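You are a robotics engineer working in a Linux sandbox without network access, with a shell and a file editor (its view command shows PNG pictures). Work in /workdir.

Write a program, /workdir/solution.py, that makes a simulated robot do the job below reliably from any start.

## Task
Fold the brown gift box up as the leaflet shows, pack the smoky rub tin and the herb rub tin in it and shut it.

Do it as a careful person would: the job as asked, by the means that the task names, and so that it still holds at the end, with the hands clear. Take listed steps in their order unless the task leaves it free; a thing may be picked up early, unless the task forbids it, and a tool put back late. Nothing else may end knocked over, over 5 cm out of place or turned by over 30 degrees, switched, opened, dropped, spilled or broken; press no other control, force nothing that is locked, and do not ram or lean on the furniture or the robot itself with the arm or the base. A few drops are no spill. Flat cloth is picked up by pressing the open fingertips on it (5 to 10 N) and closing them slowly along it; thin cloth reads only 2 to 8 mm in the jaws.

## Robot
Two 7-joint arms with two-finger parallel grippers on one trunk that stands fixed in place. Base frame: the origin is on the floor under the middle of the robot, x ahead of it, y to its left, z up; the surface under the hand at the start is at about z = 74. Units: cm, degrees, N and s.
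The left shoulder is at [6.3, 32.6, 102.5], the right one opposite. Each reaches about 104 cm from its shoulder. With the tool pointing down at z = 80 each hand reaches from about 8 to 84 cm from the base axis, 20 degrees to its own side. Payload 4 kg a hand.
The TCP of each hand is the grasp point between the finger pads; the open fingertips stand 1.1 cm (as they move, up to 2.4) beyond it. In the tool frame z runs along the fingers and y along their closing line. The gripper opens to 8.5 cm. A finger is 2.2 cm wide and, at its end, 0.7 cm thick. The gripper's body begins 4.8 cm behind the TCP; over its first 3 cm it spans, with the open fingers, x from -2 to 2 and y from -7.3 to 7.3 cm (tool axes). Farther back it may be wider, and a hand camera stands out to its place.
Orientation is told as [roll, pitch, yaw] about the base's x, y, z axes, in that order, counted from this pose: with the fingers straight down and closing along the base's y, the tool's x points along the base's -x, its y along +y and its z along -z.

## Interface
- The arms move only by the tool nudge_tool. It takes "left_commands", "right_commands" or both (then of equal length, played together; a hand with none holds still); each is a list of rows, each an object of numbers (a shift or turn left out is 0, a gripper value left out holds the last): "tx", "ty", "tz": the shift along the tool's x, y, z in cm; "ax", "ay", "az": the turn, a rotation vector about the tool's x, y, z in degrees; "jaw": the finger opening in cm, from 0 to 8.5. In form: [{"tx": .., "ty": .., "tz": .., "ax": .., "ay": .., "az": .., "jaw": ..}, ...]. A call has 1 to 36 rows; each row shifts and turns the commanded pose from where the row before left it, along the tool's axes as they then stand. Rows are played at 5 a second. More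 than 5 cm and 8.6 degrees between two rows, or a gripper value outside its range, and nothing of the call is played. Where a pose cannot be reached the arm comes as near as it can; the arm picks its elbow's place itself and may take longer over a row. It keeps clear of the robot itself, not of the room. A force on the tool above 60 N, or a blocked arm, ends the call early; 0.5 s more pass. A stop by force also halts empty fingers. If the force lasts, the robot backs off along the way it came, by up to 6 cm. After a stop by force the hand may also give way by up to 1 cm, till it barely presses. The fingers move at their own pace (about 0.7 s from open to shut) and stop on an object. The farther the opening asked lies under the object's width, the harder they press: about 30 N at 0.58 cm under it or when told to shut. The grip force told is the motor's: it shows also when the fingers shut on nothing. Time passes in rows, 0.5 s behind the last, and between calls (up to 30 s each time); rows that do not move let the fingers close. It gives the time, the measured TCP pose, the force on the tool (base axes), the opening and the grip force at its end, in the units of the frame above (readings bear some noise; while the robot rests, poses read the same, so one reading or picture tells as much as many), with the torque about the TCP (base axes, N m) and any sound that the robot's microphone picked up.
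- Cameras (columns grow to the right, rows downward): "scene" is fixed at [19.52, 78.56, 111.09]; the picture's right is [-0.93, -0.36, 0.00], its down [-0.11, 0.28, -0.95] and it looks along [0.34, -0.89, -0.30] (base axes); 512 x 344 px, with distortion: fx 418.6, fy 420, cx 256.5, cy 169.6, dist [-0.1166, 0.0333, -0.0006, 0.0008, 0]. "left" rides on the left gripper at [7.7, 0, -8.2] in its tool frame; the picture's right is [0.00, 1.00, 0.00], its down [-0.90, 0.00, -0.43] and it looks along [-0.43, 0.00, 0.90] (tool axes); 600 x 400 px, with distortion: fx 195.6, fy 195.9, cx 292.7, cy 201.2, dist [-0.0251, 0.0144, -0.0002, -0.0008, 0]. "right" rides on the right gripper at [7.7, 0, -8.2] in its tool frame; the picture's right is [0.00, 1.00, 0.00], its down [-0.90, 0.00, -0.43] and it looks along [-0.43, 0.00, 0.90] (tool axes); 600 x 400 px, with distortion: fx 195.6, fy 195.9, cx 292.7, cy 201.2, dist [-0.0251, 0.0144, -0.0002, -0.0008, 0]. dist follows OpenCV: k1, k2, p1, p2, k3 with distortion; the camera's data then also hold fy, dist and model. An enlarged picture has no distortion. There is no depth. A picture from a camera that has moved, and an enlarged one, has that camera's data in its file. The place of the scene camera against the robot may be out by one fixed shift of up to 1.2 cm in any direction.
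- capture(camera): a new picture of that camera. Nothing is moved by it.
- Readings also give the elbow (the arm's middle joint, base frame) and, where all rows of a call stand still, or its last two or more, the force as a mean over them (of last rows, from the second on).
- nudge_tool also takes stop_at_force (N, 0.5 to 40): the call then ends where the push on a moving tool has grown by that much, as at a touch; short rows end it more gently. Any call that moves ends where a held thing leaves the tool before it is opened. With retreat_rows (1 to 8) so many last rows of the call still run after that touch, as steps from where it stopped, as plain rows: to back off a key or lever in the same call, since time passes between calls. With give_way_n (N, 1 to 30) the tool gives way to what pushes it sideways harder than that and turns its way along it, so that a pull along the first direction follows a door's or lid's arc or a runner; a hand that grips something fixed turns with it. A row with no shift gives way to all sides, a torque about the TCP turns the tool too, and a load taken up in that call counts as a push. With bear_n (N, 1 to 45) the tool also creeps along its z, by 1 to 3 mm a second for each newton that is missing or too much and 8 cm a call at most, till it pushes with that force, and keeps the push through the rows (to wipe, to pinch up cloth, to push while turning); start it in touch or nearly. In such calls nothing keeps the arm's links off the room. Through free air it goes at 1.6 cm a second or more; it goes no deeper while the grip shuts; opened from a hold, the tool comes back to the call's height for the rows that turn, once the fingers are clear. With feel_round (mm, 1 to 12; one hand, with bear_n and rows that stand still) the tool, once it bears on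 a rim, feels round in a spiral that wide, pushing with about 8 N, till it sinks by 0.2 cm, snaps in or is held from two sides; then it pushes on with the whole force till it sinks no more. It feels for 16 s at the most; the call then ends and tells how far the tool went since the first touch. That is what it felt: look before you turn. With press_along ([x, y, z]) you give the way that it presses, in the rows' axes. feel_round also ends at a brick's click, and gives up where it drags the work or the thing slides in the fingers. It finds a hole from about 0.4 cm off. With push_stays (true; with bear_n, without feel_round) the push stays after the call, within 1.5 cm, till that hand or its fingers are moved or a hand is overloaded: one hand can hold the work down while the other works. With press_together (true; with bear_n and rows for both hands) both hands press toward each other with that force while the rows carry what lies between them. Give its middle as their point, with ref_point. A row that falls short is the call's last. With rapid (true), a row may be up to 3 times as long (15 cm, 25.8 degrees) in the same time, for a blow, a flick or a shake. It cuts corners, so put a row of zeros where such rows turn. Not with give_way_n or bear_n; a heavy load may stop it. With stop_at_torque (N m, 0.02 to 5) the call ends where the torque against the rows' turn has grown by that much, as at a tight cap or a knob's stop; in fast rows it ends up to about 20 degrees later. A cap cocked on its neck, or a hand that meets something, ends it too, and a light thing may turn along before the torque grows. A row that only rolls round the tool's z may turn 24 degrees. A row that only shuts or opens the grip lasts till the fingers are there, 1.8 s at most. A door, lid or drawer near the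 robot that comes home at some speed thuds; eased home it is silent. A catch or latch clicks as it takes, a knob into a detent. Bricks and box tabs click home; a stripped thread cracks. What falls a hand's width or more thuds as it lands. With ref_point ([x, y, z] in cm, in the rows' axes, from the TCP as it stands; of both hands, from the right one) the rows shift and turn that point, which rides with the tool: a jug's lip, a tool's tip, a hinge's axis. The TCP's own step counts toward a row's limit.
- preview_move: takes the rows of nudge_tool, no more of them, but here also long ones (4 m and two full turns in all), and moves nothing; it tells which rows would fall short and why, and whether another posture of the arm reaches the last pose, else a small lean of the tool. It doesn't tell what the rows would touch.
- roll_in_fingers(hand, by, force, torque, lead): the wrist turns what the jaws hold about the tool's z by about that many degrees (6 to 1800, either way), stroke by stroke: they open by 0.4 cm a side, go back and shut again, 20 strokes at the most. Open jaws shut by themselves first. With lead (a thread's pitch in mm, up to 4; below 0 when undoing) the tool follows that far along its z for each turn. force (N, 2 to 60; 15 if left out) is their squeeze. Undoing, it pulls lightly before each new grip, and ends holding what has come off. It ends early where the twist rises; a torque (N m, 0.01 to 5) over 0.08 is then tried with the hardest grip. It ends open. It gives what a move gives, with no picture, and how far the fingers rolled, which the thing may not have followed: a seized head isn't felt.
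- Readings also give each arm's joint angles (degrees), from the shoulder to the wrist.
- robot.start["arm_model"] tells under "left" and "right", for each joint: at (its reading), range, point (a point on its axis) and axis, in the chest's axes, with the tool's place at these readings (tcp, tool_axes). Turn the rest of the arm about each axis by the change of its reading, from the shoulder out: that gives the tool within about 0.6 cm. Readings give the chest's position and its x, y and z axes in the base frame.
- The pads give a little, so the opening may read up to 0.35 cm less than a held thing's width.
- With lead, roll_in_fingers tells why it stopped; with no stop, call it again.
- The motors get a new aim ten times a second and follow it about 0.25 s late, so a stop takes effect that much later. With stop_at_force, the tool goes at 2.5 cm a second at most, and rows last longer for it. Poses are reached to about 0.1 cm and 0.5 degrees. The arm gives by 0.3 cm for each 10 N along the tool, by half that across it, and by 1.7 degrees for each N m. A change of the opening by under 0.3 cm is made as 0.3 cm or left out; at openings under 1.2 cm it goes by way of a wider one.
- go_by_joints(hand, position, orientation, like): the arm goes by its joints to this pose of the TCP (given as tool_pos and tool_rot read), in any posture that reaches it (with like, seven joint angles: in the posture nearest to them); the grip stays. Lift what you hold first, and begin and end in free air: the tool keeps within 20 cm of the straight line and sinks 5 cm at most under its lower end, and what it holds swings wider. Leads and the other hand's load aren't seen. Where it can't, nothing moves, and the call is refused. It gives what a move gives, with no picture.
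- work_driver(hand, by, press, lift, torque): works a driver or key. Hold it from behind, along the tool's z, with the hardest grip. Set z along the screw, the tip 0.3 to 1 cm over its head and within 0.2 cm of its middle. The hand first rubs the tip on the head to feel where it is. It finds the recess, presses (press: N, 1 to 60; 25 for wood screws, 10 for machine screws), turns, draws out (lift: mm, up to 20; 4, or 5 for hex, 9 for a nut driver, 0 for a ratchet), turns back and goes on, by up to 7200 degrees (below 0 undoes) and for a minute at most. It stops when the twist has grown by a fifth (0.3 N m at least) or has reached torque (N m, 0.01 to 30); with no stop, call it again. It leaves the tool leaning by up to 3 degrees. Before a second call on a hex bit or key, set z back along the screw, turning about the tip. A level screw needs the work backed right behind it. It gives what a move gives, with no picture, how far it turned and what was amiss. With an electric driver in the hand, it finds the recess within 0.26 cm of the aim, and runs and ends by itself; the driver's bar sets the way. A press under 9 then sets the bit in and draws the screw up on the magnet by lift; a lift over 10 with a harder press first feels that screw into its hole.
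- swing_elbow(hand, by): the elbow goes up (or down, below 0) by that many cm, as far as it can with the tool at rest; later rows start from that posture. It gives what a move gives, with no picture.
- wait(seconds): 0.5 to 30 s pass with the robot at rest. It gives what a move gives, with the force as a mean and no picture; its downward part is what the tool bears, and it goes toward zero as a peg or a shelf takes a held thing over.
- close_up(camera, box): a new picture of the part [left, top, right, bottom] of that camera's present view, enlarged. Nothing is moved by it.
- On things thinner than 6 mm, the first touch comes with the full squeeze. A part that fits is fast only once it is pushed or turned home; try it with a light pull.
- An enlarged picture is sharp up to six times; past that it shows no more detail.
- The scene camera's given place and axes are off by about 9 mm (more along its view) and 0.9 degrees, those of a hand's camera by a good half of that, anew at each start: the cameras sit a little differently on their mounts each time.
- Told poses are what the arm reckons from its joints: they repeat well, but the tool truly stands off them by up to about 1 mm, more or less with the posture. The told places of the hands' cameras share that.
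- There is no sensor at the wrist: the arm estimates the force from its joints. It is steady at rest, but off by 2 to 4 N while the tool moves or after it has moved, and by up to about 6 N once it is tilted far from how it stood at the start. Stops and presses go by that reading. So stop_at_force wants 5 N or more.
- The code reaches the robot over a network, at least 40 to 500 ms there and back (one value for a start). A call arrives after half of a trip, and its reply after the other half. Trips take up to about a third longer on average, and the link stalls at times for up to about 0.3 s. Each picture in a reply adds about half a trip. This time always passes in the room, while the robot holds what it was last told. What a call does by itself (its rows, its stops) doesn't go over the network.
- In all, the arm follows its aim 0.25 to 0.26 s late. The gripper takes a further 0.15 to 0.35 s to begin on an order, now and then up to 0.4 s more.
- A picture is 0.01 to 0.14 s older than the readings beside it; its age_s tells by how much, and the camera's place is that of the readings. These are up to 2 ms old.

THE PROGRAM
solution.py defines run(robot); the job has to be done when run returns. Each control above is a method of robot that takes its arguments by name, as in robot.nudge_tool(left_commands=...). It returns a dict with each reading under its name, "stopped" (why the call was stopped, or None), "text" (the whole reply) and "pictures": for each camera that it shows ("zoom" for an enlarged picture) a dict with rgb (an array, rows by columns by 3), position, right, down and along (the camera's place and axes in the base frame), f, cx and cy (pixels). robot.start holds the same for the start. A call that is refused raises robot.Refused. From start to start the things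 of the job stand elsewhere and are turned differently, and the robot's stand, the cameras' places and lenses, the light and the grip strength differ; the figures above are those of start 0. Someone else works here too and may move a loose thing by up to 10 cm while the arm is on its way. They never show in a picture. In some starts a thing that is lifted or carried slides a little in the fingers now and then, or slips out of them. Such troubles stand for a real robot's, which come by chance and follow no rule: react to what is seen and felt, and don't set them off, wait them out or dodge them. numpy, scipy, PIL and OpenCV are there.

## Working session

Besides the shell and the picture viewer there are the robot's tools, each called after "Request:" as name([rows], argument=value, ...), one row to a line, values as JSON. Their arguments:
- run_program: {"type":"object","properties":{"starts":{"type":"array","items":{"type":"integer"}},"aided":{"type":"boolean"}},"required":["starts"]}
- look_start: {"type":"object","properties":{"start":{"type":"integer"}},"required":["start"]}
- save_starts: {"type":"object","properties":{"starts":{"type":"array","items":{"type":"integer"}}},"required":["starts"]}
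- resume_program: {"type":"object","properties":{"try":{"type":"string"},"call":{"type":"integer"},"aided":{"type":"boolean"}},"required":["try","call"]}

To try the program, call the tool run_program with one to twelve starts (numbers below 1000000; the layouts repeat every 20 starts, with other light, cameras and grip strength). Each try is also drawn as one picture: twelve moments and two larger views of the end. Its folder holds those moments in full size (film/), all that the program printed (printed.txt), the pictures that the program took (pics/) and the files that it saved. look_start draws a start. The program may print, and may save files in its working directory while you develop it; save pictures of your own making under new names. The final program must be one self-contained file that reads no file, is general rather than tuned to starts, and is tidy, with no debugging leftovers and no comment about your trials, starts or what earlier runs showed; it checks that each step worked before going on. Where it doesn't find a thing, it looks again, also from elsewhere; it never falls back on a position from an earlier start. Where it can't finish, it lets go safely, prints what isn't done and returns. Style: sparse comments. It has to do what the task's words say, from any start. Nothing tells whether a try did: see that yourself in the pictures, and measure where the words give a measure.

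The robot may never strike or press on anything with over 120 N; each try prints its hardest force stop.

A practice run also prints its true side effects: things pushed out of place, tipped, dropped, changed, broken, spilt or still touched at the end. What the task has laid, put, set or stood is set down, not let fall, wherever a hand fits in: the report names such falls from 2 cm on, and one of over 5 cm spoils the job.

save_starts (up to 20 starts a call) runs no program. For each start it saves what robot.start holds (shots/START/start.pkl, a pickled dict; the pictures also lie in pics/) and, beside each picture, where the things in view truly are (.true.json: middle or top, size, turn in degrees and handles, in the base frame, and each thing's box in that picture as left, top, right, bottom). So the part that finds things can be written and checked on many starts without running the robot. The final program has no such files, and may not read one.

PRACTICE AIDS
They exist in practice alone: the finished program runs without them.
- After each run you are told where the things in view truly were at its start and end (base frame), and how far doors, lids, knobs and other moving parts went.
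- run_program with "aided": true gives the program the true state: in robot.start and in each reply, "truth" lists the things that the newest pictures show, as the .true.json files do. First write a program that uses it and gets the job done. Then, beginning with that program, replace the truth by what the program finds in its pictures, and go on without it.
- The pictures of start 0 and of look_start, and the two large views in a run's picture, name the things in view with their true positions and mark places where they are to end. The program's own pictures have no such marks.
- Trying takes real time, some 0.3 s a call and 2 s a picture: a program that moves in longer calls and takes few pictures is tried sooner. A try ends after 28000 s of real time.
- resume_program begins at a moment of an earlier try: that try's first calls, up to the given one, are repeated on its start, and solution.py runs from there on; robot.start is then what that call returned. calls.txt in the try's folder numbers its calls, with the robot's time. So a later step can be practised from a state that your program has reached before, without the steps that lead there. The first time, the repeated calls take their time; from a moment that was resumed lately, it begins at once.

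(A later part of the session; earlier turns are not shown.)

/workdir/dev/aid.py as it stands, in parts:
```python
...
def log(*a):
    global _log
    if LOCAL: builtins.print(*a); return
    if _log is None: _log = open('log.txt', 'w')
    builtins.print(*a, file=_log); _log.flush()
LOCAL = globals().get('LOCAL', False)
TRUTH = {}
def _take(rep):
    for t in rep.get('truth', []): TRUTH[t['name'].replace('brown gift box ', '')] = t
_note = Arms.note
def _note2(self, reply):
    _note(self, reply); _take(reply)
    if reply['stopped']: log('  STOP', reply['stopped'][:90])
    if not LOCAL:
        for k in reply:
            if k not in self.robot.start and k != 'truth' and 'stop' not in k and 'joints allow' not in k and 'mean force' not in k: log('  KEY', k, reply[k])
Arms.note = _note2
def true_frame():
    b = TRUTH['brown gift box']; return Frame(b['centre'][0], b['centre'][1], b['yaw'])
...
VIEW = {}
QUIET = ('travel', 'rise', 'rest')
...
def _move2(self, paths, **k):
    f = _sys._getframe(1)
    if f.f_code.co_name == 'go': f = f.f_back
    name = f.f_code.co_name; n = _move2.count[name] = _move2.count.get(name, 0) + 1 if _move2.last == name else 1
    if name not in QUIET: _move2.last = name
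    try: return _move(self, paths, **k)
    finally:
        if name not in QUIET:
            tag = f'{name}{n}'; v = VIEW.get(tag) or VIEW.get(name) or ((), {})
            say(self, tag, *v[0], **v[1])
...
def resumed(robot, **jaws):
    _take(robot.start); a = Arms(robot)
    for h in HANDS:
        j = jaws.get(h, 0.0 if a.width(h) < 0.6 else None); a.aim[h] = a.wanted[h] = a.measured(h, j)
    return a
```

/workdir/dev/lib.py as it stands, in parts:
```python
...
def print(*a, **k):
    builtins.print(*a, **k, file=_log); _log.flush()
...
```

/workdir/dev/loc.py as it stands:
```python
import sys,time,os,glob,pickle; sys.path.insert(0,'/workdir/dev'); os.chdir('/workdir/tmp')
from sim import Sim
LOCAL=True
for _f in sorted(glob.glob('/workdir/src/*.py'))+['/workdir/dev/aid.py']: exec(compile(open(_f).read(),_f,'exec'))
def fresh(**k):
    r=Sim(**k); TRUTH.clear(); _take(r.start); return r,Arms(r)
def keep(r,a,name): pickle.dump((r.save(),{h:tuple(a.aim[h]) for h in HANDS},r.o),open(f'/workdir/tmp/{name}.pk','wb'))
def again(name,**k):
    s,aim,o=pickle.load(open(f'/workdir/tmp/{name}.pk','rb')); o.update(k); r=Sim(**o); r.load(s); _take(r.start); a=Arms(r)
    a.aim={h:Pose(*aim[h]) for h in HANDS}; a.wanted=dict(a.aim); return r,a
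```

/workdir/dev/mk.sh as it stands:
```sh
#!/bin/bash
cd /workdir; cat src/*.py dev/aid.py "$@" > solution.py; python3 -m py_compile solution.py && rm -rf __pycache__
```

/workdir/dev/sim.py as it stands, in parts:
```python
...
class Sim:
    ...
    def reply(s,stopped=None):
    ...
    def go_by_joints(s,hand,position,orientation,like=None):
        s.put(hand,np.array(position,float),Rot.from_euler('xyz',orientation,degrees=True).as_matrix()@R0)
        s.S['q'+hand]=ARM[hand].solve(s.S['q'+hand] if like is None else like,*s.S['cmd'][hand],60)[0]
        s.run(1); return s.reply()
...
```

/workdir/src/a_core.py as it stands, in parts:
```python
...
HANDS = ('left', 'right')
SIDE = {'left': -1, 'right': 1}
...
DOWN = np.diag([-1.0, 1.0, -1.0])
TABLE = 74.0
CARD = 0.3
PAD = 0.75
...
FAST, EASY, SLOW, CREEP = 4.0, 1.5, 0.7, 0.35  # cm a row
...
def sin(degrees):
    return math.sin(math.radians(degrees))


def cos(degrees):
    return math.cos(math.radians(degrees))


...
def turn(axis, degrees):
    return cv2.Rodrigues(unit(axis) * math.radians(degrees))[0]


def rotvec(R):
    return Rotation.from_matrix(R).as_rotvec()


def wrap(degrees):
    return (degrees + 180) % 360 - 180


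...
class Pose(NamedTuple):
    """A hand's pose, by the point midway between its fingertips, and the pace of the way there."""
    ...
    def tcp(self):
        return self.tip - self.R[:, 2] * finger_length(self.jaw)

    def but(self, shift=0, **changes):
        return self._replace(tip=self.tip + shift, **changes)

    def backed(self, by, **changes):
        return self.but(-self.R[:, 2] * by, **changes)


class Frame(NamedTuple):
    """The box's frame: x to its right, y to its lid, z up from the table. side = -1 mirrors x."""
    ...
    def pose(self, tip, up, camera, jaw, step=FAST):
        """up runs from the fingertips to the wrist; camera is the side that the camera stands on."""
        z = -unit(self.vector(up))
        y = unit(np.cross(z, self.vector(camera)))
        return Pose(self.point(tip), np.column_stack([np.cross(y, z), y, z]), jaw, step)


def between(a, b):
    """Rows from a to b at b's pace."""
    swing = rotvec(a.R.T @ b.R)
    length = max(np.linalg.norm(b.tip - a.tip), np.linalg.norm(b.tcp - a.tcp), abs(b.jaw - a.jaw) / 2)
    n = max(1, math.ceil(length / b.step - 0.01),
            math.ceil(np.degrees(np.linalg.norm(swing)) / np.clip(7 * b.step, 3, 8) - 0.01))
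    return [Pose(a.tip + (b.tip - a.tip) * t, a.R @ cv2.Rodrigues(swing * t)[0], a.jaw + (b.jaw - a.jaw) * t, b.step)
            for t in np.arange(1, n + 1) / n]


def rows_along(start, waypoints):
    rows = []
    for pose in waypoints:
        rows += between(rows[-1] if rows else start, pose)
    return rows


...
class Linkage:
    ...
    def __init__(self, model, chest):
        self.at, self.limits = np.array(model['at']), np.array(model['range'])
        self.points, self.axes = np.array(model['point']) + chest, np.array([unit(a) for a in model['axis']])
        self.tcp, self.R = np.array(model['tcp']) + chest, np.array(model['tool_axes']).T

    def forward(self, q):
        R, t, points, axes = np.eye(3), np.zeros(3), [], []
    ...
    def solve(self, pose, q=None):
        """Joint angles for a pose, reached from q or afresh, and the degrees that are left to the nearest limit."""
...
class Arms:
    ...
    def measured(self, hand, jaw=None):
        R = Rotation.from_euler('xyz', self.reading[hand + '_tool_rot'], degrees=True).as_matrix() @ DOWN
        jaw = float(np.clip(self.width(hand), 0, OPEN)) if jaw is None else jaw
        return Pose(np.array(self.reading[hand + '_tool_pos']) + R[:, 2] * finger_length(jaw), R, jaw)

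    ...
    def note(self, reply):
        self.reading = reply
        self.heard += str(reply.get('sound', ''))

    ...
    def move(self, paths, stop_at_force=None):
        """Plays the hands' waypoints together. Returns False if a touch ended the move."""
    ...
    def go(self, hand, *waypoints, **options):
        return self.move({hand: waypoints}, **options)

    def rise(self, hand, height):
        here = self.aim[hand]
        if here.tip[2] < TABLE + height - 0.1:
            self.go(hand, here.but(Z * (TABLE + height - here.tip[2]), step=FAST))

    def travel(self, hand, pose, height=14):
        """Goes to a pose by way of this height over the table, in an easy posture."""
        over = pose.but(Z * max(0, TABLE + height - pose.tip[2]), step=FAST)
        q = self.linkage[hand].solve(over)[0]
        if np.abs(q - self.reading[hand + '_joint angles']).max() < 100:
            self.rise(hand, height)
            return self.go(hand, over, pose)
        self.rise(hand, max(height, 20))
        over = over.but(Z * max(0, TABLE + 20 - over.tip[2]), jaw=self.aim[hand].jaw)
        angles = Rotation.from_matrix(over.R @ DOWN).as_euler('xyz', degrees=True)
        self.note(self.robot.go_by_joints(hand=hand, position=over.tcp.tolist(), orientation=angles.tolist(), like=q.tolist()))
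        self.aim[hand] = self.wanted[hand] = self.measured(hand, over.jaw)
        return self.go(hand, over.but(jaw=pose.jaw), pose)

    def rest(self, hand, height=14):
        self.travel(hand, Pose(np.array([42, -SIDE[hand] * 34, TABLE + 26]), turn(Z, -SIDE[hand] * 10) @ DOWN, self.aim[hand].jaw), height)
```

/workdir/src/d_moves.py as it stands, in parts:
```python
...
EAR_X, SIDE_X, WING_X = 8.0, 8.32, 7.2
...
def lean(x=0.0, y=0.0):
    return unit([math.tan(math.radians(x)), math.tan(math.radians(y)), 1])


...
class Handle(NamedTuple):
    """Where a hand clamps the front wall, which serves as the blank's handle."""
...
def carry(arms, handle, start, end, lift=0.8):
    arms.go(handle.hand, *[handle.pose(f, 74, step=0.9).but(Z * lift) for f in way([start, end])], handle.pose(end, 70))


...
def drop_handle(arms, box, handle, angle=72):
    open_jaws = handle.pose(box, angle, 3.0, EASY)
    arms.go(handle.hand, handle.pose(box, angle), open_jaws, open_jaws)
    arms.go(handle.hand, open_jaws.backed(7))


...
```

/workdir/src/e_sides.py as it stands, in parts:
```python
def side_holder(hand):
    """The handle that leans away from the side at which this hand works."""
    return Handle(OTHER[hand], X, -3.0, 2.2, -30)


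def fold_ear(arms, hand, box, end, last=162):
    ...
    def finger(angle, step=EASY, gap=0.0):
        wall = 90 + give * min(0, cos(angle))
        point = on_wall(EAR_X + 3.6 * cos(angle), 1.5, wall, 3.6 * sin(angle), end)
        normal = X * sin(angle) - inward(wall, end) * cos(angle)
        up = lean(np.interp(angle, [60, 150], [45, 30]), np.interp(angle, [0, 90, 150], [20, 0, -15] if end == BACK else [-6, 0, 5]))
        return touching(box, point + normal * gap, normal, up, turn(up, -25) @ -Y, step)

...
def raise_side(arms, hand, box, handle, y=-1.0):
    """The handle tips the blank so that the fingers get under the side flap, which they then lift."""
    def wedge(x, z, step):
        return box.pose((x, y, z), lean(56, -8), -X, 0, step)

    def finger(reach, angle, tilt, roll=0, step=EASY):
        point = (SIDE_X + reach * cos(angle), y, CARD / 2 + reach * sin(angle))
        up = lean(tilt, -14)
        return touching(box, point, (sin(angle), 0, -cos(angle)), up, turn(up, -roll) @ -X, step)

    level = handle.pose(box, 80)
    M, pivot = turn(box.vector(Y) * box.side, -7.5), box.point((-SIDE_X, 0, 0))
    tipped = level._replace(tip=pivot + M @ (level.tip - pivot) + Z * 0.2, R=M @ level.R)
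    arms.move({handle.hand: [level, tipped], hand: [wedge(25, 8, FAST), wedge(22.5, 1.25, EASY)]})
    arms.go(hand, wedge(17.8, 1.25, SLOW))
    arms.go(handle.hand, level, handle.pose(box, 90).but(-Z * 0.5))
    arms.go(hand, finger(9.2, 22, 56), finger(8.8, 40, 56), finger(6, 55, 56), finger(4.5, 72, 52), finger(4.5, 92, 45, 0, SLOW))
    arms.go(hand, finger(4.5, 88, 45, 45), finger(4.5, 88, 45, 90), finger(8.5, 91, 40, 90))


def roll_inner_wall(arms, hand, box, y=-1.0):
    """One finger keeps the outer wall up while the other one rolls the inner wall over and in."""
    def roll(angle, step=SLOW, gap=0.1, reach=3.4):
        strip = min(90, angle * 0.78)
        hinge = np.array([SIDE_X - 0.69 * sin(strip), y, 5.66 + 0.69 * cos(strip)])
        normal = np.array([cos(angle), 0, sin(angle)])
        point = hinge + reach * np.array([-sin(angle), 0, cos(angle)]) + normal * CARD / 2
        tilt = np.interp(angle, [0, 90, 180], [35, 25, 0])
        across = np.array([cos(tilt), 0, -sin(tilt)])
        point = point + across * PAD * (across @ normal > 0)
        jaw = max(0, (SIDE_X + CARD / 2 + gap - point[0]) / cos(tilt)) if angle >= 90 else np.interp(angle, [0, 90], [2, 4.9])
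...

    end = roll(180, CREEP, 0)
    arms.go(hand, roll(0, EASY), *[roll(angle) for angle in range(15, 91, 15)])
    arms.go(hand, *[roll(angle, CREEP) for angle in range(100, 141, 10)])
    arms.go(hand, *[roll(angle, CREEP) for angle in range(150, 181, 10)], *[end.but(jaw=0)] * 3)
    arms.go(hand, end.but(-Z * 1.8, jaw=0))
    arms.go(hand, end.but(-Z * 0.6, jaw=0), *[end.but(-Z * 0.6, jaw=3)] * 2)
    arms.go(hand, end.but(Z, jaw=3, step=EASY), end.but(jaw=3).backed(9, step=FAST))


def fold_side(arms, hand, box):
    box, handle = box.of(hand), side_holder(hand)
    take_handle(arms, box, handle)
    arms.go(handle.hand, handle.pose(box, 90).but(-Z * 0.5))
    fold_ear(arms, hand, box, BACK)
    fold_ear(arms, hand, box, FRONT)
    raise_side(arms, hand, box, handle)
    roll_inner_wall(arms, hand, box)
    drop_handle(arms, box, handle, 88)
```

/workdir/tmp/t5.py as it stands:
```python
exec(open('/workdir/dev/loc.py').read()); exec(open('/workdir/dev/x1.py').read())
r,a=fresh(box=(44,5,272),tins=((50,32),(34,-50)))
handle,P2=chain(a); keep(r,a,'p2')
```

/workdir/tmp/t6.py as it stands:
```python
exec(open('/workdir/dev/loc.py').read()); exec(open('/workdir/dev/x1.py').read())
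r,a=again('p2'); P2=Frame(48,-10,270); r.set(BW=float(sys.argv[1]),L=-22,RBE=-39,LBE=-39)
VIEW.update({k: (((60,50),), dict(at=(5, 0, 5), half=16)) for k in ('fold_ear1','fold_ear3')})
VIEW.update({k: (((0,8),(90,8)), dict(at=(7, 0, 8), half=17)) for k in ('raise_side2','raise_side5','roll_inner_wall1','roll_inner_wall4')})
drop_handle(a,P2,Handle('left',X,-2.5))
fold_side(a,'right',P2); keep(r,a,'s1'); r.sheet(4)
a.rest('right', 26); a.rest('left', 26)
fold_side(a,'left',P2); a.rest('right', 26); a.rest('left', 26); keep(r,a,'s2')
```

View /workdir/tmp/a.png

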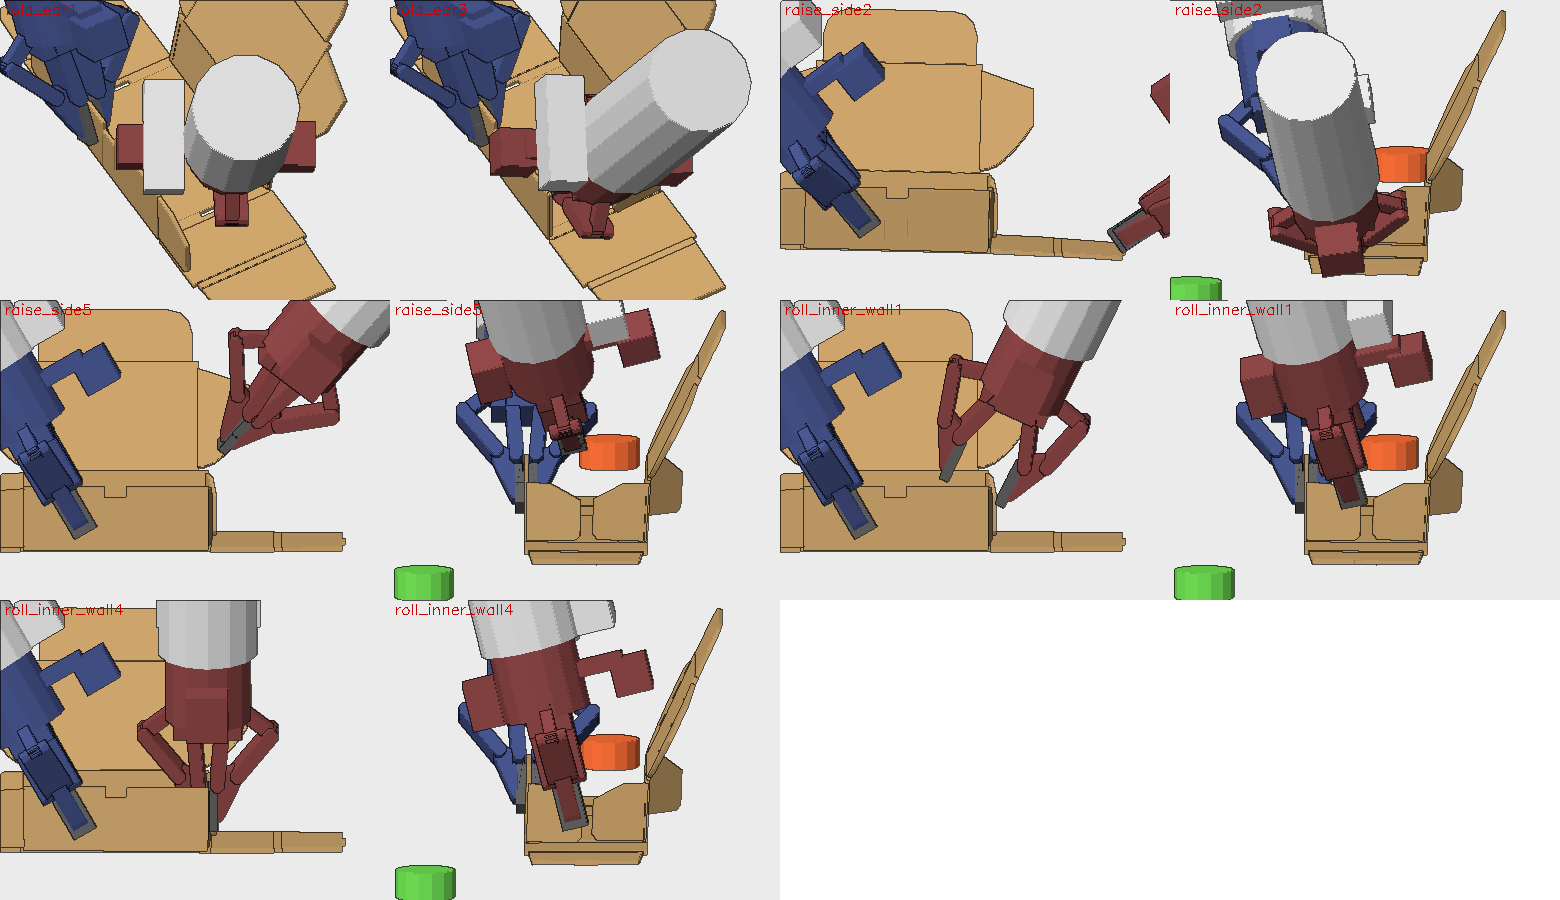

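```bash
cd /workdir && python3 - <<'EOF'
s=open('src/a_core.py').read()
a=s.index("    def travel(")
s=s[:a]+'''    def travel(self, hand, pose, height=14):
        """Goes to a pose by way of this height over the table, in an easy posture and with the wrist unwound."""
        linkage, over = self.linkage[hand], pose.but(Z * max(0, TABLE + height - pose.tip[2]), step=FAST)
        self.rise(hand, height)
        here, easy, q = self.aim[hand], linkage.solve(over)[0], np.array(self.reading[hand + '_joint angles'])
        rows = between(here, over)
        for row in rows:
            q = linkage.solve(row, q)[0]
        if np.abs(q - easy)[:6].max() < 100:
            spin = (wrap(q[6]) - q[6]) * linkage.handedness
            rows = between(here, over.but(step=min(FAST, 8 * np.linalg.norm(over.tip - here.tip) / 360 + 0.01))) if abs(spin) > 1 else rows
            return self.go(hand, *[row.but(R=row.R @ turn(Z, spin * (i + 1) / len(rows)), step=FAST) for i, row in enumerate(rows)], pose)
        self.rise(hand, max(height, 20))
        over = over.but(Z * max(0, TABLE + 20 - over.tip[2]), jaw=self.aim[hand].jaw)
        angles = Rotation.from_matrix(over.R @ DOWN).as_euler('xyz', degrees=True)
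        self.note(self.robot.go_by_joints(hand=hand, position=over.tcp.tolist(), orientation=angles.tolist(), like=easy.tolist()))
        self.aim[hand] = self.wanted[hand] = self.measured(hand, over.jaw)
        return self.go(hand, over.but(jaw=pose.jaw), pose)

    def rest(self, hand, height=14):
        self.travel(hand, Pose(np.array([44, -SIDE[hand] * 34, TABLE + 26]), turn(Z, -SIDE[hand] * 90) @ DOWN, self.aim[hand].jaw), height)
'''
s=s.replace("""            rows = between(here, over.but(step=min(FAST, 8 * np.linalg.norm(over.tip - here.tip) / 360 + 0.01))) if abs(spin) > 1 else rows
            return self.go(hand, *[row.but(R=row.R @ turn(Z, spin * (i + 1) / len(rows)), step=FAST) for i, row in enumerate(rows)], pose)
""","""            way = [blend(here, over, t) for t in (1 / 3, 2 / 3, 1)]
            return self.go(hand, *[p.but(R=p.R @ turn(Z, spin * (i + 1) / 3)) for i, p in enumerate(way)], pose)
""").replace("""        rows = between(here, over)
        for row in rows:""","""        for row in between(here, over):""")
a=s.index("def between("); b=s.index("def rows_along")
s=s[:a]+'''def blend(a, b, t):
    return Pose(a.tip + (b.tip - a.tip) * t, a.R @ cv2.Rodrigues(rotvec(a.R.T @ b.R) * t)[0], a.jaw + (b.jaw - a.jaw) * t, b.step)


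def between(a, b):
    """Rows from a to b at b's pace."""
    length = max(np.linalg.norm(b.tip - a.tip), np.linalg.norm(b.tcp - a.tcp), abs(b.jaw - a.jaw) / 2)
    swing = np.degrees(np.linalg.norm(rotvec(a.R.T @ b.R)))
    n = max(1, math.ceil(length / b.step - 0.01), math.ceil(swing / np.clip(7 * b.step, 3, 8.4) - 0.01))
    return [blend(a, b, t) for t in np.arange(1, n + 1) / n]


'''+s[b:]
s=s.replace("np.array(model['tool_axes']).T\n","np.array(model['tool_axes']).T\n        self.handedness = np.sign(self.axes[6] @ self.R[:, 2])\n")
open('src/a_core.py','w').write(s)
s=open('src/e_sides.py').read()
s=s.replace("turn(up, -25) @ -Y","turn(up, 15) @ -Y").replace("-7.5), box.point","-11), box.point")
s=s.replace("""    arms.move({handle.hand: [level, tipped], hand: [wedge(25, 8, FAST), wedge(22.5, 1.25, EASY)]})""","""    arms.travel(hand, wedge(24, 8, FAST), 12)
    arms.move({handle.hand: [level, tipped], hand: [wedge(22.5, 1.25, EASY)]})""")
open('src/e_sides.py','w').write(s)
EOF
python3 tmp/t5.py | cut -c1-150 | tail -1;  python3 tmp/t6.py 90 | cut -c1-190 | tail -46
```

```text
carr1 87s FW=70 box(48.0,-9.8,0.0) -90 t0  | 
drophand1 88s FW=59 BW=87 L=-23 RBE=-39 LBE=-39 box(48.2,-9.8,0.0) -90 t0 L:F0,0,0 w2.82 R:F0,0,0 w2.85  | 
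drophand2 90s   | 
takehand1 95s  L:w3.86  | 
takehand2 97s FW=76 L:w0.26  | 
foldside1 98s FW=90 L:F0,-1,13  | 
foldear1 111s BW=81 RBE=156 L:F1,1,2 R:w0.83  | Rcoupler:RLW=1 Rpad2:RBE=0 Rpad:RBE=7
foldear2 113s BW=87 RBE=86 R:w0.55  | Rpad:RBE=2
foldear3 120s RFE=155  | Rpad:RFE=3
foldear4 123s RFE=87 R:w0.27  | Rpad:RFE=4
raisside1 133s FW=80 LOW=2 LWT=4 LIW=3 box(47.9,-9.3,2.0) -90 t9  | 
raisside2 135s FW=77 box(48.0,-9.1,1.5) -89 t7 R:w0.65  | 
raisside3 136s FW=89 ROW=11 RWT=6 RIW=6 LOW=0 LWT=-0 LIW=-0 box(48.1,-9.6,0.0) -90 t0  | Rpad2:RIW=3 Rpad:RIW=2
raisside4 139s ROW=87 RWT=0 RIW=0 RFE=90 RBE=89  | Rpad2:RIW=1 Rpad:RIW=2 Rpad:RWT=3 Rpad:ROW=3
raisside5 143s ROW=85 RWT=5 RIW=4 R:w0.30  | Rpad:ROW=3 Rpad:RWT=2 Rpad:RIW=2
rollinnewall1 146s ROW=90 RWT=81 RIW=11 R:w4.63  | Rpad:RIW=2
rollinnewall2 148s RWT=100 RIW=44 R:w3.23  | Rpad:RIW=2
rollinnewall3 151s RWT=86 RIW=95 R:w0.90  | Rpad:RIW=16 Rpad:ROW=8 Rpad2:ROW=23 Rpad2:RIW=21
rollinnewall4 152s RWT=103 RIW=78 R:F1,4,34 e1.4 click | Rpad:ROW=10 Rpad2:ROW=25 Rpad:RIW=14 Rpad2:RIW=23
rollinnewall5 156s RWT=92 RIW=86 R:F0,0,0 w2.83  | Rpad:ROW=9 Rpad2:ROW=28 Rpad:RIW=13 Rpad2:RIW=23
rollinnewall6 157s   | 
drophand1 158s FW=83 L:w2.82  | 
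drophand2 160s   | 
takehand1 173s  R:w3.86  | R-LIMIT7=172
takehand2 174s box(48.0,-9.7,0.5) -90 t6 R:w0.26  | 
foldside1 175s FW=90 box(48.0,-9.7,0.0) -90 t0 R:F-1,1,11  | R-LIMIT7=174
foldear1 185s LBE=162 L:w0.13 R:F1,-1,3  | Lcoupler:LLW=0 Rspring:RIW=2 Lpad2:LBE=1 Lpad:LBE=4
foldear2 187s LBE=90 L:w0.76  | Lpad:LBE=2 Rspring:RIW=2
foldear3 194s LFE=158 L:w0.65  | Rspring:RIW=2 Lpad:LFE=6
foldear4 197s LFE=89 L:w0.03  | Lpad:LFE=5 Rspring:RIW=1
raisside1 202s FW=82 box(47.9,-10.2,2.4) -90 t10 R:q7=170  | Rspring:RIW=0
raisside2 204s  L:w0.69 R:q7=170  | Rspring:RIW=1
raisside3 206s FW=89 LOW=12 LWT=7 LIW=6 box(48.1,-9.9,0.0) -91 t0 L:w0.35  | Rspring:RIW=2 Lpad2:LIW=3
raisside4 209s LOW=90 LWT=-0 LIW=-0 LBE=93 L:w0.73  | Lpad2:LIW=1 Lpad:LIW=2 Lpad:LWT=1 Lpad:LOW=5
raisside5 212s LWT=5 LIW=4 LBE=90 L:w0.14  | Lpad:LOW=7 Lpad:LWT=4 Lpad:LIW=3
rollinnewall1 216s LWT=80 LIW=11 L:w4.66  | Lpad:LIW=2 Lpad:LOW=3
rollinnewall2 218s LWT=101 LIW=39 L:w3.27  | Lpad:LOW=4 Lpad:LIW=2
rollinnewall3 220s LWT=81 LIW=100 L:w0.89  | Lpad:LOW=10 Lpad:LIW=17 Lpad2:LOW=26 Lpad2:LIW=23
rollinnewall4 222s LWT=102 LIW=78 L:F1,1,33 e1.4 click | Lpad:LOW=12 Lpad2:LOW=27 Lpad:LIW=10 Lpad2:LIW=24
rollinnewall5 225s LWT=92 LIW=86 L:F0,0,0 w2.86  | Lpad:LOW=12 Lpad2:LOW=23 Lpad:LIW=9 Lpad2:LIW=25
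rollinnewall6 226s   | 
drophand1 228s FW=84 R:w2.82  | 
drophand2 229s   | 
```

```bash
cd /workdir && sed -i 's/return Handle(OTHER\[hand\], X, -3.0, 2.2, -30)/return Handle(OTHER[hand], -X, -2.6, 2.2, -28)/' src/e_sides.py && python3 tmp/t6.py 90 | grep -E "LIMIT|UNREACH|click|spring|cam|box2" | cut -c1-150; tail -4 runs/031_start17/calls.txt
cat > dev/x5.py <<'EOF'
def run(robot):
    a = resumed(robot)
    P1, P2 = Frame(44, 4, 192), Frame(48, -10, 270); H = Handle('left', X, -2.5)
    VIEW.update({k: ((0,), dict(at=(0, 0, 6), half=15)) for k in ('fold_ear1', 'raise_side2', 'roll_inner_wall3', 'roll_inner_wall6')})
    try:
        a.rest('right', 26)
        carry(a, H, P1, P2)
        drop_handle(a, P2, H, 60)
        for h in ('right', 'left'):
            F = true_frame(); log(F)
            fold_side(a, h, F)
            a.rest('right', 26); a.rest('left', 26); log(angles(True))
            if TRUTH[h + ' outer wall']['now'] < 80: break
    except Failed as e: log('FAILED', e)
EOF
dev/mk.sh dev/x5.py
```

```text
rollinnewall4 156s RWT=103 RIW=78 R:F1,3,34 e1.4 click | Rpad:ROW=10 Rpad2:ROW=25 Rpad:RIW=13 Rpad2:RIW=25
foldear1 191s BW=84 LBE=161 L:w0.74 R:F1,-1,3  | L-LIMIT7=172 Lpad2:LBE=1 Lpad:LBE=3
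rollinnewall4 228s LWT=102 LIW=78 L:F1,2,33 e1.4 click | Lpad:LOW=12 Lpad2:LOW=27 Lpad:LIW=9 Lpad2:LIW=24
50 124.4 s nudge_tool
51 128.1 s wait
52 131.7 s wait
53 135.4 s wait
```

```bash
cd /workdir && sed -i 's/turn(up, 15) @ -Y/turn(up, 15 * box.side) @ -Y/' src/e_sides.py && python3 tmp/t6.py 90 | grep -E "LIMIT|UNREACH|click|spring|cam|box2" | cut -c1-150; dev/mk.sh dev/x5.py
```

```text
rollinnewall4 156s RWT=103 RIW=78 R:F1,3,34 e1.4 click | Rpad:ROW=10 Rpad2:ROW=25 Rpad:RIW=13 Rpad2:RIW=25
rollinnewall4 226s LWT=102 LIW=78 L:F1,2,33 e1.4 click | Lpad:LOW=12 Lpad2:LOW=26 Lpad:LIW=10 Lpad2:LIW=24
```

Request:
resume_program(try="031_start17", call=51, aided=true)

```text
start 17: the program ran to its end; ended at 244 s after 43 calls; force stops 0; side effects: none; picture: runs/032_start17/film.png
truly, at the start (base frame, cm): brown gift box middle [43.9, 5.0, 74.1], turned -88.0 degrees; smoky rub tin middle [46.5, 32.0, 75.2], turned -59.0 degrees; brown gift box inside top [44.3, 5.0, 74.3], turned -88.0 degrees; herb rub tin middle [39.4, -22.8, 75.2], turned -53.0 degrees; brown gift box right inner wall middle [44.4, -12.2, 74.1], turned to -0.0 degrees (shut 90.0, open 0.0); brown gift box right wall top middle [44.3, -9.2, 74.1], turned to -0.0 degrees (shut 90.0, open 0.0); brown gift box right back ear middle [51.9, -5.0, 74.1], turned to 0.0 degrees (shut 90.0, open 0.0); brown gift box right outer wall middle [44.2, -6.1, 74.1], turned to -0.0 degrees (shut 90.0, open 0.0); brown gift box right lid wing middle [59.8, -3.7, 74.1], turned to 0.0 degrees (shut 90.0, open 0.0); brown gift box right front ear middle [36.4, -5.5, 74.1], turned to -0.0 degrees (shut 90.0, open 0.0); brown gift box back wall middle [51.8, 5.2, 74.1], turned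 to -0.0 degrees (shut 90.0, open 0.0); brown gift box left inner wall middle [43.3, 22.2, 74.1], turned to -0.0 degrees (shut 90.0, open 0.0); brown gift box left wall top middle [43.4, 19.2, 74.1], turned to -0.0 degrees (shut 90.0, open 0.0); brown gift box lid middle [59.5, 5.5, 74.1], turned to -0.0 degrees (shut 90.0, open 0.0); brown gift box left outer wall middle [43.5, 16.1, 74.1], turned to -0.0 degrees (shut 90.0, open 0.0); brown gift box left back ear middle [51.3, 15.5, 74.1], turned to 0.0 degrees (shut 90.0, open 0.0)
truly, at the end (base frame, cm): brown gift box middle [48.5, -9.2, 74.1], turned -91.0 degrees; smoky rub tin middle [46.5, 32.0, 75.2], turned -59.0 degrees; brown gift box inside top [48.9, -9.2, 74.3], turned -91.0 degrees; herb rub tin middle [44.0, -51.9, 75.2], turned -53.0 degrees; brown gift box right inner wall middle [48.3, -18.8, 80.6], turned to 46.2 degrees (shut 90.0, open 0.0); brown gift box right wall top middle [48.2, -21.0, 78.8], turned to 47.6 degrees (shut 90.0, open 0.0); brown gift box right lid wing middle [57.0, -18.6, 83.7], turned to 0.3 degrees (shut 90.0, open 0.0); brown gift box right front ear middle [44.1, -17.4, 77.4], turned to 83.0 degrees (shut 90.0, open 0.0); brown gift box right outer wall middle [48.2, -19.3, 76.3], turned to 50.6 degrees (shut 90.0, open 0.0); brown gift box right back ear middle [51.5, -17.6, 77.0], turned to 82.4 degrees (shut 90.0, open 0.0); brown gift box tuck flap middle [61.5, -9.6, 89.6], turned to 0.7 degrees (shut 90.0, open 0.0); brown gift box lid middle [57.2, -9.4, 83.7], turned to -29.0 degrees (shut 90.0, open 0.0); brown gift box front wall middle [42.2, -9.1, 76.6], turned to 65.3 degrees (shut 90.0, open 0.0); brown gift box back wall middle [54.0, -9.4, 76.9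], turned to 83.1 degrees (shut 90.0, open 0.0); brown gift box left inner wall middle [48.9, 7.9, 74.3], turned to 0.4 degrees (shut 90.0, open 0.0); brown gift box left wall top middle [48.8, 4.9, 74.2], turned to 1.2 degrees (shut 90.0, open 0.0)
truly, parts that move: brown gift box right inner wall turns from 90 (shut) to 0 (open) degrees: -0 at the start, -0 to 82.5 on the way, 46.2 at the end; brown gift box right wall top turns from 90 (shut) to 0 (open) degrees: -0 at the start, -0 to 85.8 on the way, 47.6 at the end; brown gift box right back ear turns from 90 (shut) to 0 (open) degrees: 0 at the start, -78.8 to 157.9 on the way, 82.4 at the end; brown gift box right outer wall turns from 90 (shut) to 0 (open) degrees: -0 at the start, -0 to 90.5 on the way, 50.6 at the end; brown gift box right lid wing turns from 90 (shut) to 0 (open) degrees: 0 at the start, 0 to 0.3 on the way, 0.3 at the end; brown gift box right front ear turns from 90 (shut) to 0 (open) degrees: -0 at the start, -0.1 to 163 on the way, 83 at the end; brown gift box back wall turns from 90 (shut) to 0 (open) degrees: -0 at the start, -0 to 163.9 on the way, 83.1 at the end; brown gift box left inner wall turns from 90 (shut) to 0 (open) degrees: -0 at the start, -0 to 0.4 on the way, 0.4 at the end
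```

```bash
cd /workdir && d=$(ls -d runs/* | tail -1); cat $d/log.txt | cut -c1-200
```

```text
carr1 138s FW=70 BW=84 L=-26 LBE=-39 RBE=-39 box(48.2,-9.5,0.0) -89 t0 L:F-4,8,22 w0.28 R:F0,-1,-2 w3.00 
drophand1 140s FW=52 L:F-2,3,5 w3.04 e1.0 
drophand2 142s  L:e1.0 
Frame(x=48.2, y=-9.5, yaw=-89.0, z=74.0, side=1)
takehand1 152s  L:w4.00 e1.0 
takehand2 154s FW=76 L:w0.28 e0.7 
foldside1 155s FW=90 BW=82 L:F-4,4,16 
foldear1 169s BW=80 L=-29 RBE=158 L:F2,0,14 R:w0.00 
foldear2 172s RBE=82 
foldear3 186s RFE=163 
foldear4 189s RFE=83 
raisside1 200s FW=80 LOW=3 LWT=5 box(47.9,-9.1,1.8) -89 t8 L:F0,0,7 e0.7 
raisside2 202s  L:e0.7 
raisside3 204s FW=90 LOW=1 LWT=1 ROW=12 RWT=7 RIW=6 box(48.1,-9.6,-0.1) -89 t0 L:F-3,5,16 
raisside4 207s RFE=90 ROW=90 RBE=90 RWT=1 RIW=1 
raisside5 210s ROW=88 RWT=3 L:F-2,-1,16 
rollinnewall1 214s ROW=90 RWT=71 RIW=17 R:F0,1,4 w4.84 
rollinnewall2 217s BW=83 RWT=83 RIW=56 R:w3.32 
rollinnewall3 220s RWT=86 RIW=80 R:w1.84 
rollinnewall4 222s RWT=83 RIW=82 R:F-11,-2,43 e2.1 
rollinnewall5 225s ROW=89 RIW=80 R:F-1,1,0 w3.00 
rollinnewall6 227s RFE=86 ROW=51 RBE=82 RWT=48 RIW=46 
drophand1 229s FW=69 RFE=83 box(48.4,-9.5,0.0) -90 t0 L:F-2,0,0 w3.00 e1.1 
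drophand2 231s FW=65 box(48.5,-9.2,-0.1) -91 t0 L:e1.0 
FW=65 BW=83 RFE=83 L=-29 LBE=-38 ROW=51 RBE=82 RWT=48 RIW=46 box(48.5,-9.2,-0.1) -91 t0
```

```bash
cd /workdir
python3 - <<'EOF'
s=open('src/e_sides.py').read()
a=s.index("def roll_inner_wall"); b=s.index("def fold_side")
s=s[:a]+'''def rolling(box, angle, step=SLOW, y=-1.0):
    """One finger keeps the outer wall up while the other one holds the inner wall at this angle to it."""
    strip, reach, tilt = min(85, angle * 0.78), np.interp(angle, [90, 145], [3.4, 4.3]), np.interp(angle, [0, 90, 160], [35, 25, 0])
    hinge = np.array([SIDE_X - 0.69 * sin(strip), y, 5.66 + 0.69 * cos(strip)])
    normal, across = np.array([cos(angle), 0, sin(angle)]), np.array([cos(tilt), 0, -sin(tilt)])
    point = hinge + reach * np.array([-sin(angle), 0, cos(angle)]) + normal * CARD / 2 + across * PAD * (across @ normal > 0)
    jaw = (SIDE_X + CARD / 2 + 0.1 - point[0]) / cos(tilt) if angle >= 90 else np.interp(angle, [0, 90], [2, 4.9])
    up = np.array([sin(tilt), 0, cos(tilt)]) * cos(14) - Y * sin(14)
    return box.pose(point + across * jaw / 2, up, np.cross(up, across), jaw, step)


def roll_inner_wall(arms, hand, box):
    arms.go(hand, rolling(box, 0, EASY), *[rolling(box, angle) for angle in range(15, 91, 15)])
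    arms.go(hand, *[rolling(box, angle, CREEP) for angle in range(100, 151, 10)])


def lock_inner_wall(arms, hand, box):
    """The jaws rise as they close, which eases the tab over the floor; then they draw it down into its slot."""
    def jaws(z, jaw, step):
        return box.pose((8.0, -1.0, z), lean(0, -14), Y, jaw, step)

    near = rolling(box, 158, CREEP)
    arms.go(hand, near, near)
    arms.go(hand, jaws(2.4, 0.55, 0.2), jaws(3.3, 0.55, 0.15))
    arms.go(hand, jaws(2.4, 0.55, CREEP), jaws(0.7, 0.55, CREEP))
    arms.go(hand, jaws(1.6, 0.55, CREEP), *[jaws(1.6, 3, EASY)] * 2)
    arms.go(hand, jaws(1.6, 3, EASY).backed(8))


'''+s[b:]
s=s.replace("    roll_inner_wall(arms, hand, box)\n    drop","    roll_inner_wall(arms, hand, box)\n    lock_inner_wall(arms, hand, box)\n    drop")
open('src/e_sides.py','w').write(s)
s=open('dev/aid.py').read()
s=s.replace("""    _note(self, reply); _take(reply)
""","""    _note(self, reply); _take(reply)
    if not LOCAL and 'click' in reply['text']: log('  TEXT', [l for l in reply['text'].split('\\n') if 'click' in l])
""")
s=s.replace("""        if name not in QUIET:
            tag""","""        if not LOCAL:
            with open('aims.txt', 'a') as out: out.write(repr((self.reading['t'], {h: [np.round(self.aim[h].tip, 4).tolist(), np.round(self.aim[h].R, 6).tolist(), float(self.aim[h].jaw)] for h in HANDS})) + '\\n')
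        if name not in QUIET:
            tag""")
s=s.replace("""a.aim[h] = a.wanted[h] = a.measured(h, j)
""","""a.aim[h] = a.wanted[h] = a.measured(h, j)
        if 'AIMS' in globals() and abs(AIMS[0] - robot.start['t']) < .3: a.aim[h] = a.wanted[h] = Pose(np.array(AIMS[1][h][0]), np.array(AIMS[1][h][1]), AIMS[1][h][2])
""")
open('dev/aid.py','w').write(s)
open('dev/at.sh','w').write('''#!/bin/bash
# at.sh RUN SECONDS: prints the call to resume from and stores the aims
cd /workdir; python3 - "$@" <<'E'
import sys
A=[eval(l) for l in open(f'runs/{sys.argv[1]}/aims.txt')]; a=min(A,key=lambda a:abs(a[0]-float(sys.argv[2])))
open('tmp/aims.py','w').write('AIMS = '+repr(a)+'\\n'); print([l for l in open(f'runs/{sys.argv[1]}/calls.txt') if f' {a[0]:.1f} s' in l])
E
''')
EOF
chmod +x dev/at.sh; python3 tmp/t6.py 90 | grep -E "lock|rollin" | cut -c1-170; grep -E " 21[0-9]\.[0-9] s" runs/032_start17/calls.txt
cat > dev/x5.py <<'EOF'
def run(robot):
    a = resumed(robot); F = Frame(48.1, -9.6, -89)
    VIEW.update({k: ((0,), dict(at=(0, 0, 6), half=15)) for k in ('lock_inner_wall5',)})
    try:
        a.go('right', *[rolling(F, angle, CREEP) for angle in (142, 150)])
        lock_inner_wall(a, 'right', F)
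        drop_handle(a, F, side_holder('right'), 88)
        a.rest('right', 26); a.rest('left', 26); log(angles(True))
        if TRUTH['right outer wall']['now'] < 80: return
        for h in HANDS: a.aim[h] = a.wanted[h] = a.measured(h, a.aim[h].jaw)
        fold_side(a, 'left', true_frame())
        a.rest('right', 26); a.rest('left', 26); log(angles(True))
    except Failed as e: log('FAILED', e)
EOF
dev/mk.sh dev/x5.py
```

```text
rollinnewall1 150s ROW=90 RWT=81 RIW=11 R:w4.63  | Rpad:RIW=2
rollinnewall2 152s RWT=99 RIW=55 R:w3.15  | Rpad:RIW=2
lockinnewall1 153s RIW=64 R:w2.60  | Rpad:RIW=3
lockinnewall2 156s RWT=82 RIW=98 LOW=2 box(48.1,-10.0,0.7) -90 t3 L:F1,-4,7 R:F-1,4,-6 w0.95  | Rpad:RIW=6 Rpad:ROW=9 Rpad2:ROW=8 Rpad2:RIW=17
lockinnewall3 158s RWT=102 RIW=79 LOW=-0 box(48.0,-9.8,0.0) -90 t0 L:F-1,-3,-1 R:F1,3,20 e0.9 click | Rpad:ROW=8 Rpad2:ROW=19 Rpad:RIW=10 Rpad2:RIW=17
lockinnewall4 160s RWT=92 RIW=86 R:F0,0,0 w2.73  | Rpad:ROW=5 Rpad2:ROW=18 Rpad:RIW=9 Rpad2:RIW=12
lockinnewall5 162s  R:w2.87  | 
rollinnewall1 221s LOW=90 LWT=80 LIW=11 L:w4.66  | Lpad:LIW=2 Lpad:LOW=4
rollinnewall2 224s LWT=100 LIW=50 L:w3.16  | Lpad:LOW=4 Lpad:LIW=2
lockinnewall1 225s LIW=59 L:w2.65  | Lpad:LOW=3 Lpad:LIW=2
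lockinnewall2 228s LWT=84 LIW=96 box(48.0,-9.7,0.6) -90 t4 L:F-1,1,-5 w0.96  | Lpad:LOW=12 Lpad2:LOW=11 Lpad:LIW=5 Lpad2:LIW=16
lockinnewall3 230s LWT=102 LIW=79 box(48.0,-10.0,0.0) -90 t0 L:F1,1,21 e0.9 click | Lpad:LOW=11 Lpad2:LOW=17 Lpad:LIW=8 Lpad2:LIW=17
lockinnewall4 232s LWT=92 LIW=86 L:F0,0,0 w2.73  | Lpad:LOW=9 Lpad2:LOW=14 Lpad:LIW=7 Lpad2:LIW=14
lockinnewall5 233s  L:w2.86  | 
80 210.3 s nudge_tool
81 213.8 s nudge_tool
82 217.0 s nudge_tool
83 219.6 s nudge_tool
84 219.8 s close_up
```

Request:
resume_program(try="032_start17", call=81, aided=true)

```text
start 17: the program ran to its end; ended at 335 s after 47 calls; force stops 0; side effects: none; picture: runs/033_start17/film.png
truly, at the start (base frame, cm): brown gift box middle [43.9, 5.0, 74.1], turned -88.0 degrees; smoky rub tin middle [46.5, 32.0, 75.2], turned -59.0 degrees; brown gift box inside top [44.3, 5.0, 74.3], turned -88.0 degrees; herb rub tin middle [39.4, -22.8, 75.2], turned -53.0 degrees; brown gift box right inner wall middle [44.4, -12.2, 74.1], turned to -0.0 degrees (shut 90.0, open 0.0); brown gift box right wall top middle [44.3, -9.2, 74.1], turned to -0.0 degrees (shut 90.0, open 0.0); brown gift box right back ear middle [51.9, -5.0, 74.1], turned to 0.0 degrees (shut 90.0, open 0.0); brown gift box right outer wall middle [44.2, -6.1, 74.1], turned to -0.0 degrees (shut 90.0, open 0.0); brown gift box right lid wing middle [59.8, -3.7, 74.1], turned to 0.0 degrees (shut 90.0, open 0.0); brown gift box right front ear middle [36.4, -5.5, 74.1], turned to -0.0 degrees (shut 90.0, open 0.0); brown gift box back wall middle [51.8, 5.2, 74.1], turned to -0.0 degrees (shut 90.0, open 0.0); brown gift box left inner wall middle [43.3, 22.2, 74.1], turned to -0.0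 degrees (shut 90.0, open 0.0); brown gift box left wall top middle [43.4, 19.2, 74.1], turned to -0.0 degrees (shut 90.0, open 0.0); brown gift box lid middle [59.5, 5.5, 74.1], turned to -0.0 degrees (shut 90.0, open 0.0); brown gift box left outer wall middle [43.5, 16.1, 74.1], turned to -0.0 degrees (shut 90.0, open 0.0); brown gift box left back ear middle [51.3, 15.5, 74.1], turned to 0.0 degrees (shut 90.0, open 0.0)
truly, at the end (base frame, cm): brown gift box middle [47.6, -9.7, 74.1], turned -89.0 degrees; smoky rub tin middle [46.5, 32.0, 75.2], turned -59.0 degrees; herb rub tin middle [44.0, -51.9, 75.2], turned -53.0 degrees; brown gift box right lid wing middle [55.5, -18.7, 84.1], turned to 0.3 degrees (shut 90.0, open 0.0); brown gift box right wall top middle [47.8, -17.7, 79.7], turned to 79.0 degrees (shut 90.0, open 0.0); brown gift box right outer wall middle [47.8, -18.0, 76.9], turned to 89.6 degrees (shut 90.0, open 0.0); brown gift box right front ear middle [44.8, -17.7, 76.8], turned to 89.4 degrees (shut 90.0, open 0.0); brown gift box right inner wall middle [47.8, -17.3, 77.1], turned to 100.1 degrees (shut 90.0, open 0.0); brown gift box right back ear middle [50.7, -17.6, 76.8], turned to 89.4 degrees (shut 90.0, open 0.0); brown gift box tuck flap middle [58.9, -9.5, 90.4], turned to 0.7 degrees (shut 90.0, open 0.0); brown gift box lid middle [55.3, -9.5, 84.0], turned to -28.3 degrees (shut 90.0, open 0.0); brown gift box front wall middle [42.4, -9.8, 76.9], turned to 89.5 degrees (shut 90.0, open 0.0); brown gift box back wall middle [52.8, -9.6, 76.9], turned to 89.0 degrees (shut 90.0, open 0.0); brown gift box left wall top middle [47.5, -1.7, 79.7], turned to 77.0 degrees (shut 90.0, open 0.0); brown gift box left lid wing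 middle [55.2, -0.4, 84.1], turned to 0.1 degrees (shut 90.0, open 0.0); brown gift box left inner wall middle [47.5, -2.0, 77.1], turned to 102.0 degrees (shut 90.0, open 0.0)
truly, parts that move: brown gift box right inner wall turns from 90 (shut) to 0 (open) degrees: -0 at the start, -0 to 111.3 on the way, 100.1 at the end; brown gift box right wall top turns from 90 (shut) to 0 (open) degrees: -0 at the start, -0 to 87.1 on the way, 79 at the end; brown gift box right back ear turns from 90 (shut) to 0 (open) degrees: 0 at the start, -39.4 to 157.9 on the way, 89.4 at the end; brown gift box right outer wall turns from 90 (shut) to 0 (open) degrees: -0 at the start, -0 to 90.5 on the way, 89.6 at the end; brown gift box right lid wing turns from 90 (shut) to 0 (open) degrees: 0 at the start, 0 to 0.3 on the way, 0.3 at the end; brown gift box right front ear turns from 90 (shut) to 0 (open) degrees: -0 at the start, -0.1 to 162.5 on the way, 89.4 at the end; brown gift box back wall turns from 90 (shut) to 0 (open) degrees: -0 at the start, -0 to 89.9 on the way, 89 at the end; brown gift box left inner wall turns from 90 (shut) to 0 (open) degrees: -0 at the start, -0 to 110.2 on the way, 102 at the end
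```

```bash
cd /workdir && d=$(ls -d runs/* | tail -1); cat $d/log.txt | cut -c1-200
```

```text
run1 217s RWT=83 RIW=68 FW=90 RFE=90 ROW=90 RBE=90 BW=83 L=-29 LBE=-38 box(48.2,-9.6,-0.1) -89 t0 L:F-1,1,13 w0.28 R:F-1,1,0 w3.28 
lockinnewall1 218s RWT=87 RIW=71 R:w2.68 
lockinnewall2 221s RWT=68 RIW=111 LOW=2 box(48.4,-9.8,0.3) -89 t3 R:F-1,-1,-12 w1.00 
  TEXT ['heard: click']
  KEY heard click
lockinnewall3 224s RWT=80 RIW=100 box(48.4,-9.6,-0.1) -88 t0 R:F-5,-6,20 e1.1 
lockinnewall4 226s BW=88 R:F-1,0,-2 w2.96 
lockinnewall5 228s  
drophand1 230s LOW=1 box(47.8,-9.7,-0.1) -89 t0 L:F-2,2,1 w3.00 e0.8 
drophand2 232s  L:e0.7 
RWT=79 RIW=100 FW=90 RFE=90 ROW=90 RBE=89 BW=88 L=-29 LBE=-38 box(47.8,-9.7,-0.1) -89 t0
takehand1 252s  L:F0,1,1 w3.00 R:F0,0,0 w4.08 
takehand2 254s box(47.5,-9.7,1.2) -89 t13 R:w0.28 
foldside1 255s box(47.8,-9.6,0.0) -89 t0 
foldear1 264s LBE=161 L:w0.00 R:F0,4,11 
foldear2 267s LBE=83 
foldear3 275s LFE=163 
foldear4 277s LFE=82 
raisside1 283s box(47.6,-10.0,2.8) -89 t15 R:F1,1,-1 
raisside2 285s  
raisside3 287s LOW=12 LWT=7 LIW=6 box(47.8,-9.6,0.0) -89 t0 R:F-2,3,11 
raisside4 290s LFE=90 LOW=90 LWT=1 LBE=90 LIW=1 
raisside5 293s LOW=88 LWT=3 
rollinnewall1 297s LOW=90 LWT=80 LIW=10 L:w4.76 
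rollinnewall2 300s LWT=99 LIW=49 L:w3.24 
lockinnewall1 301s LIW=58 L:w2.60 
lockinnewall2 304s LWT=70 LIW=110 box(48.0,-9.5,0.5) -89 t3 L:F0,4,-12 w1.00 e0.6 R:e0.6 
lockinnewall3 307s box(48.0,-9.8,-0.1) -89 t0 L:F-5,10,17 e1.2 
lockinnewall4 309s LWT=76 LIW=103 L:F1,2,1 w3.04 
lockinnewall5 311s  
drophand1 313s box(47.6,-9.7,-0.1) -89 t0 R:F0,0,0 w3.00 
drophand2 315s  
RWT=79 RIW=100 FW=90 RFE=89 ROW=90 RBE=89 LFE=90 LOW=90 BW=89 LWT=77 L=-28 LBE=90 LIW=102 box(47.6,-9.7,-0.1) -89 t0
```

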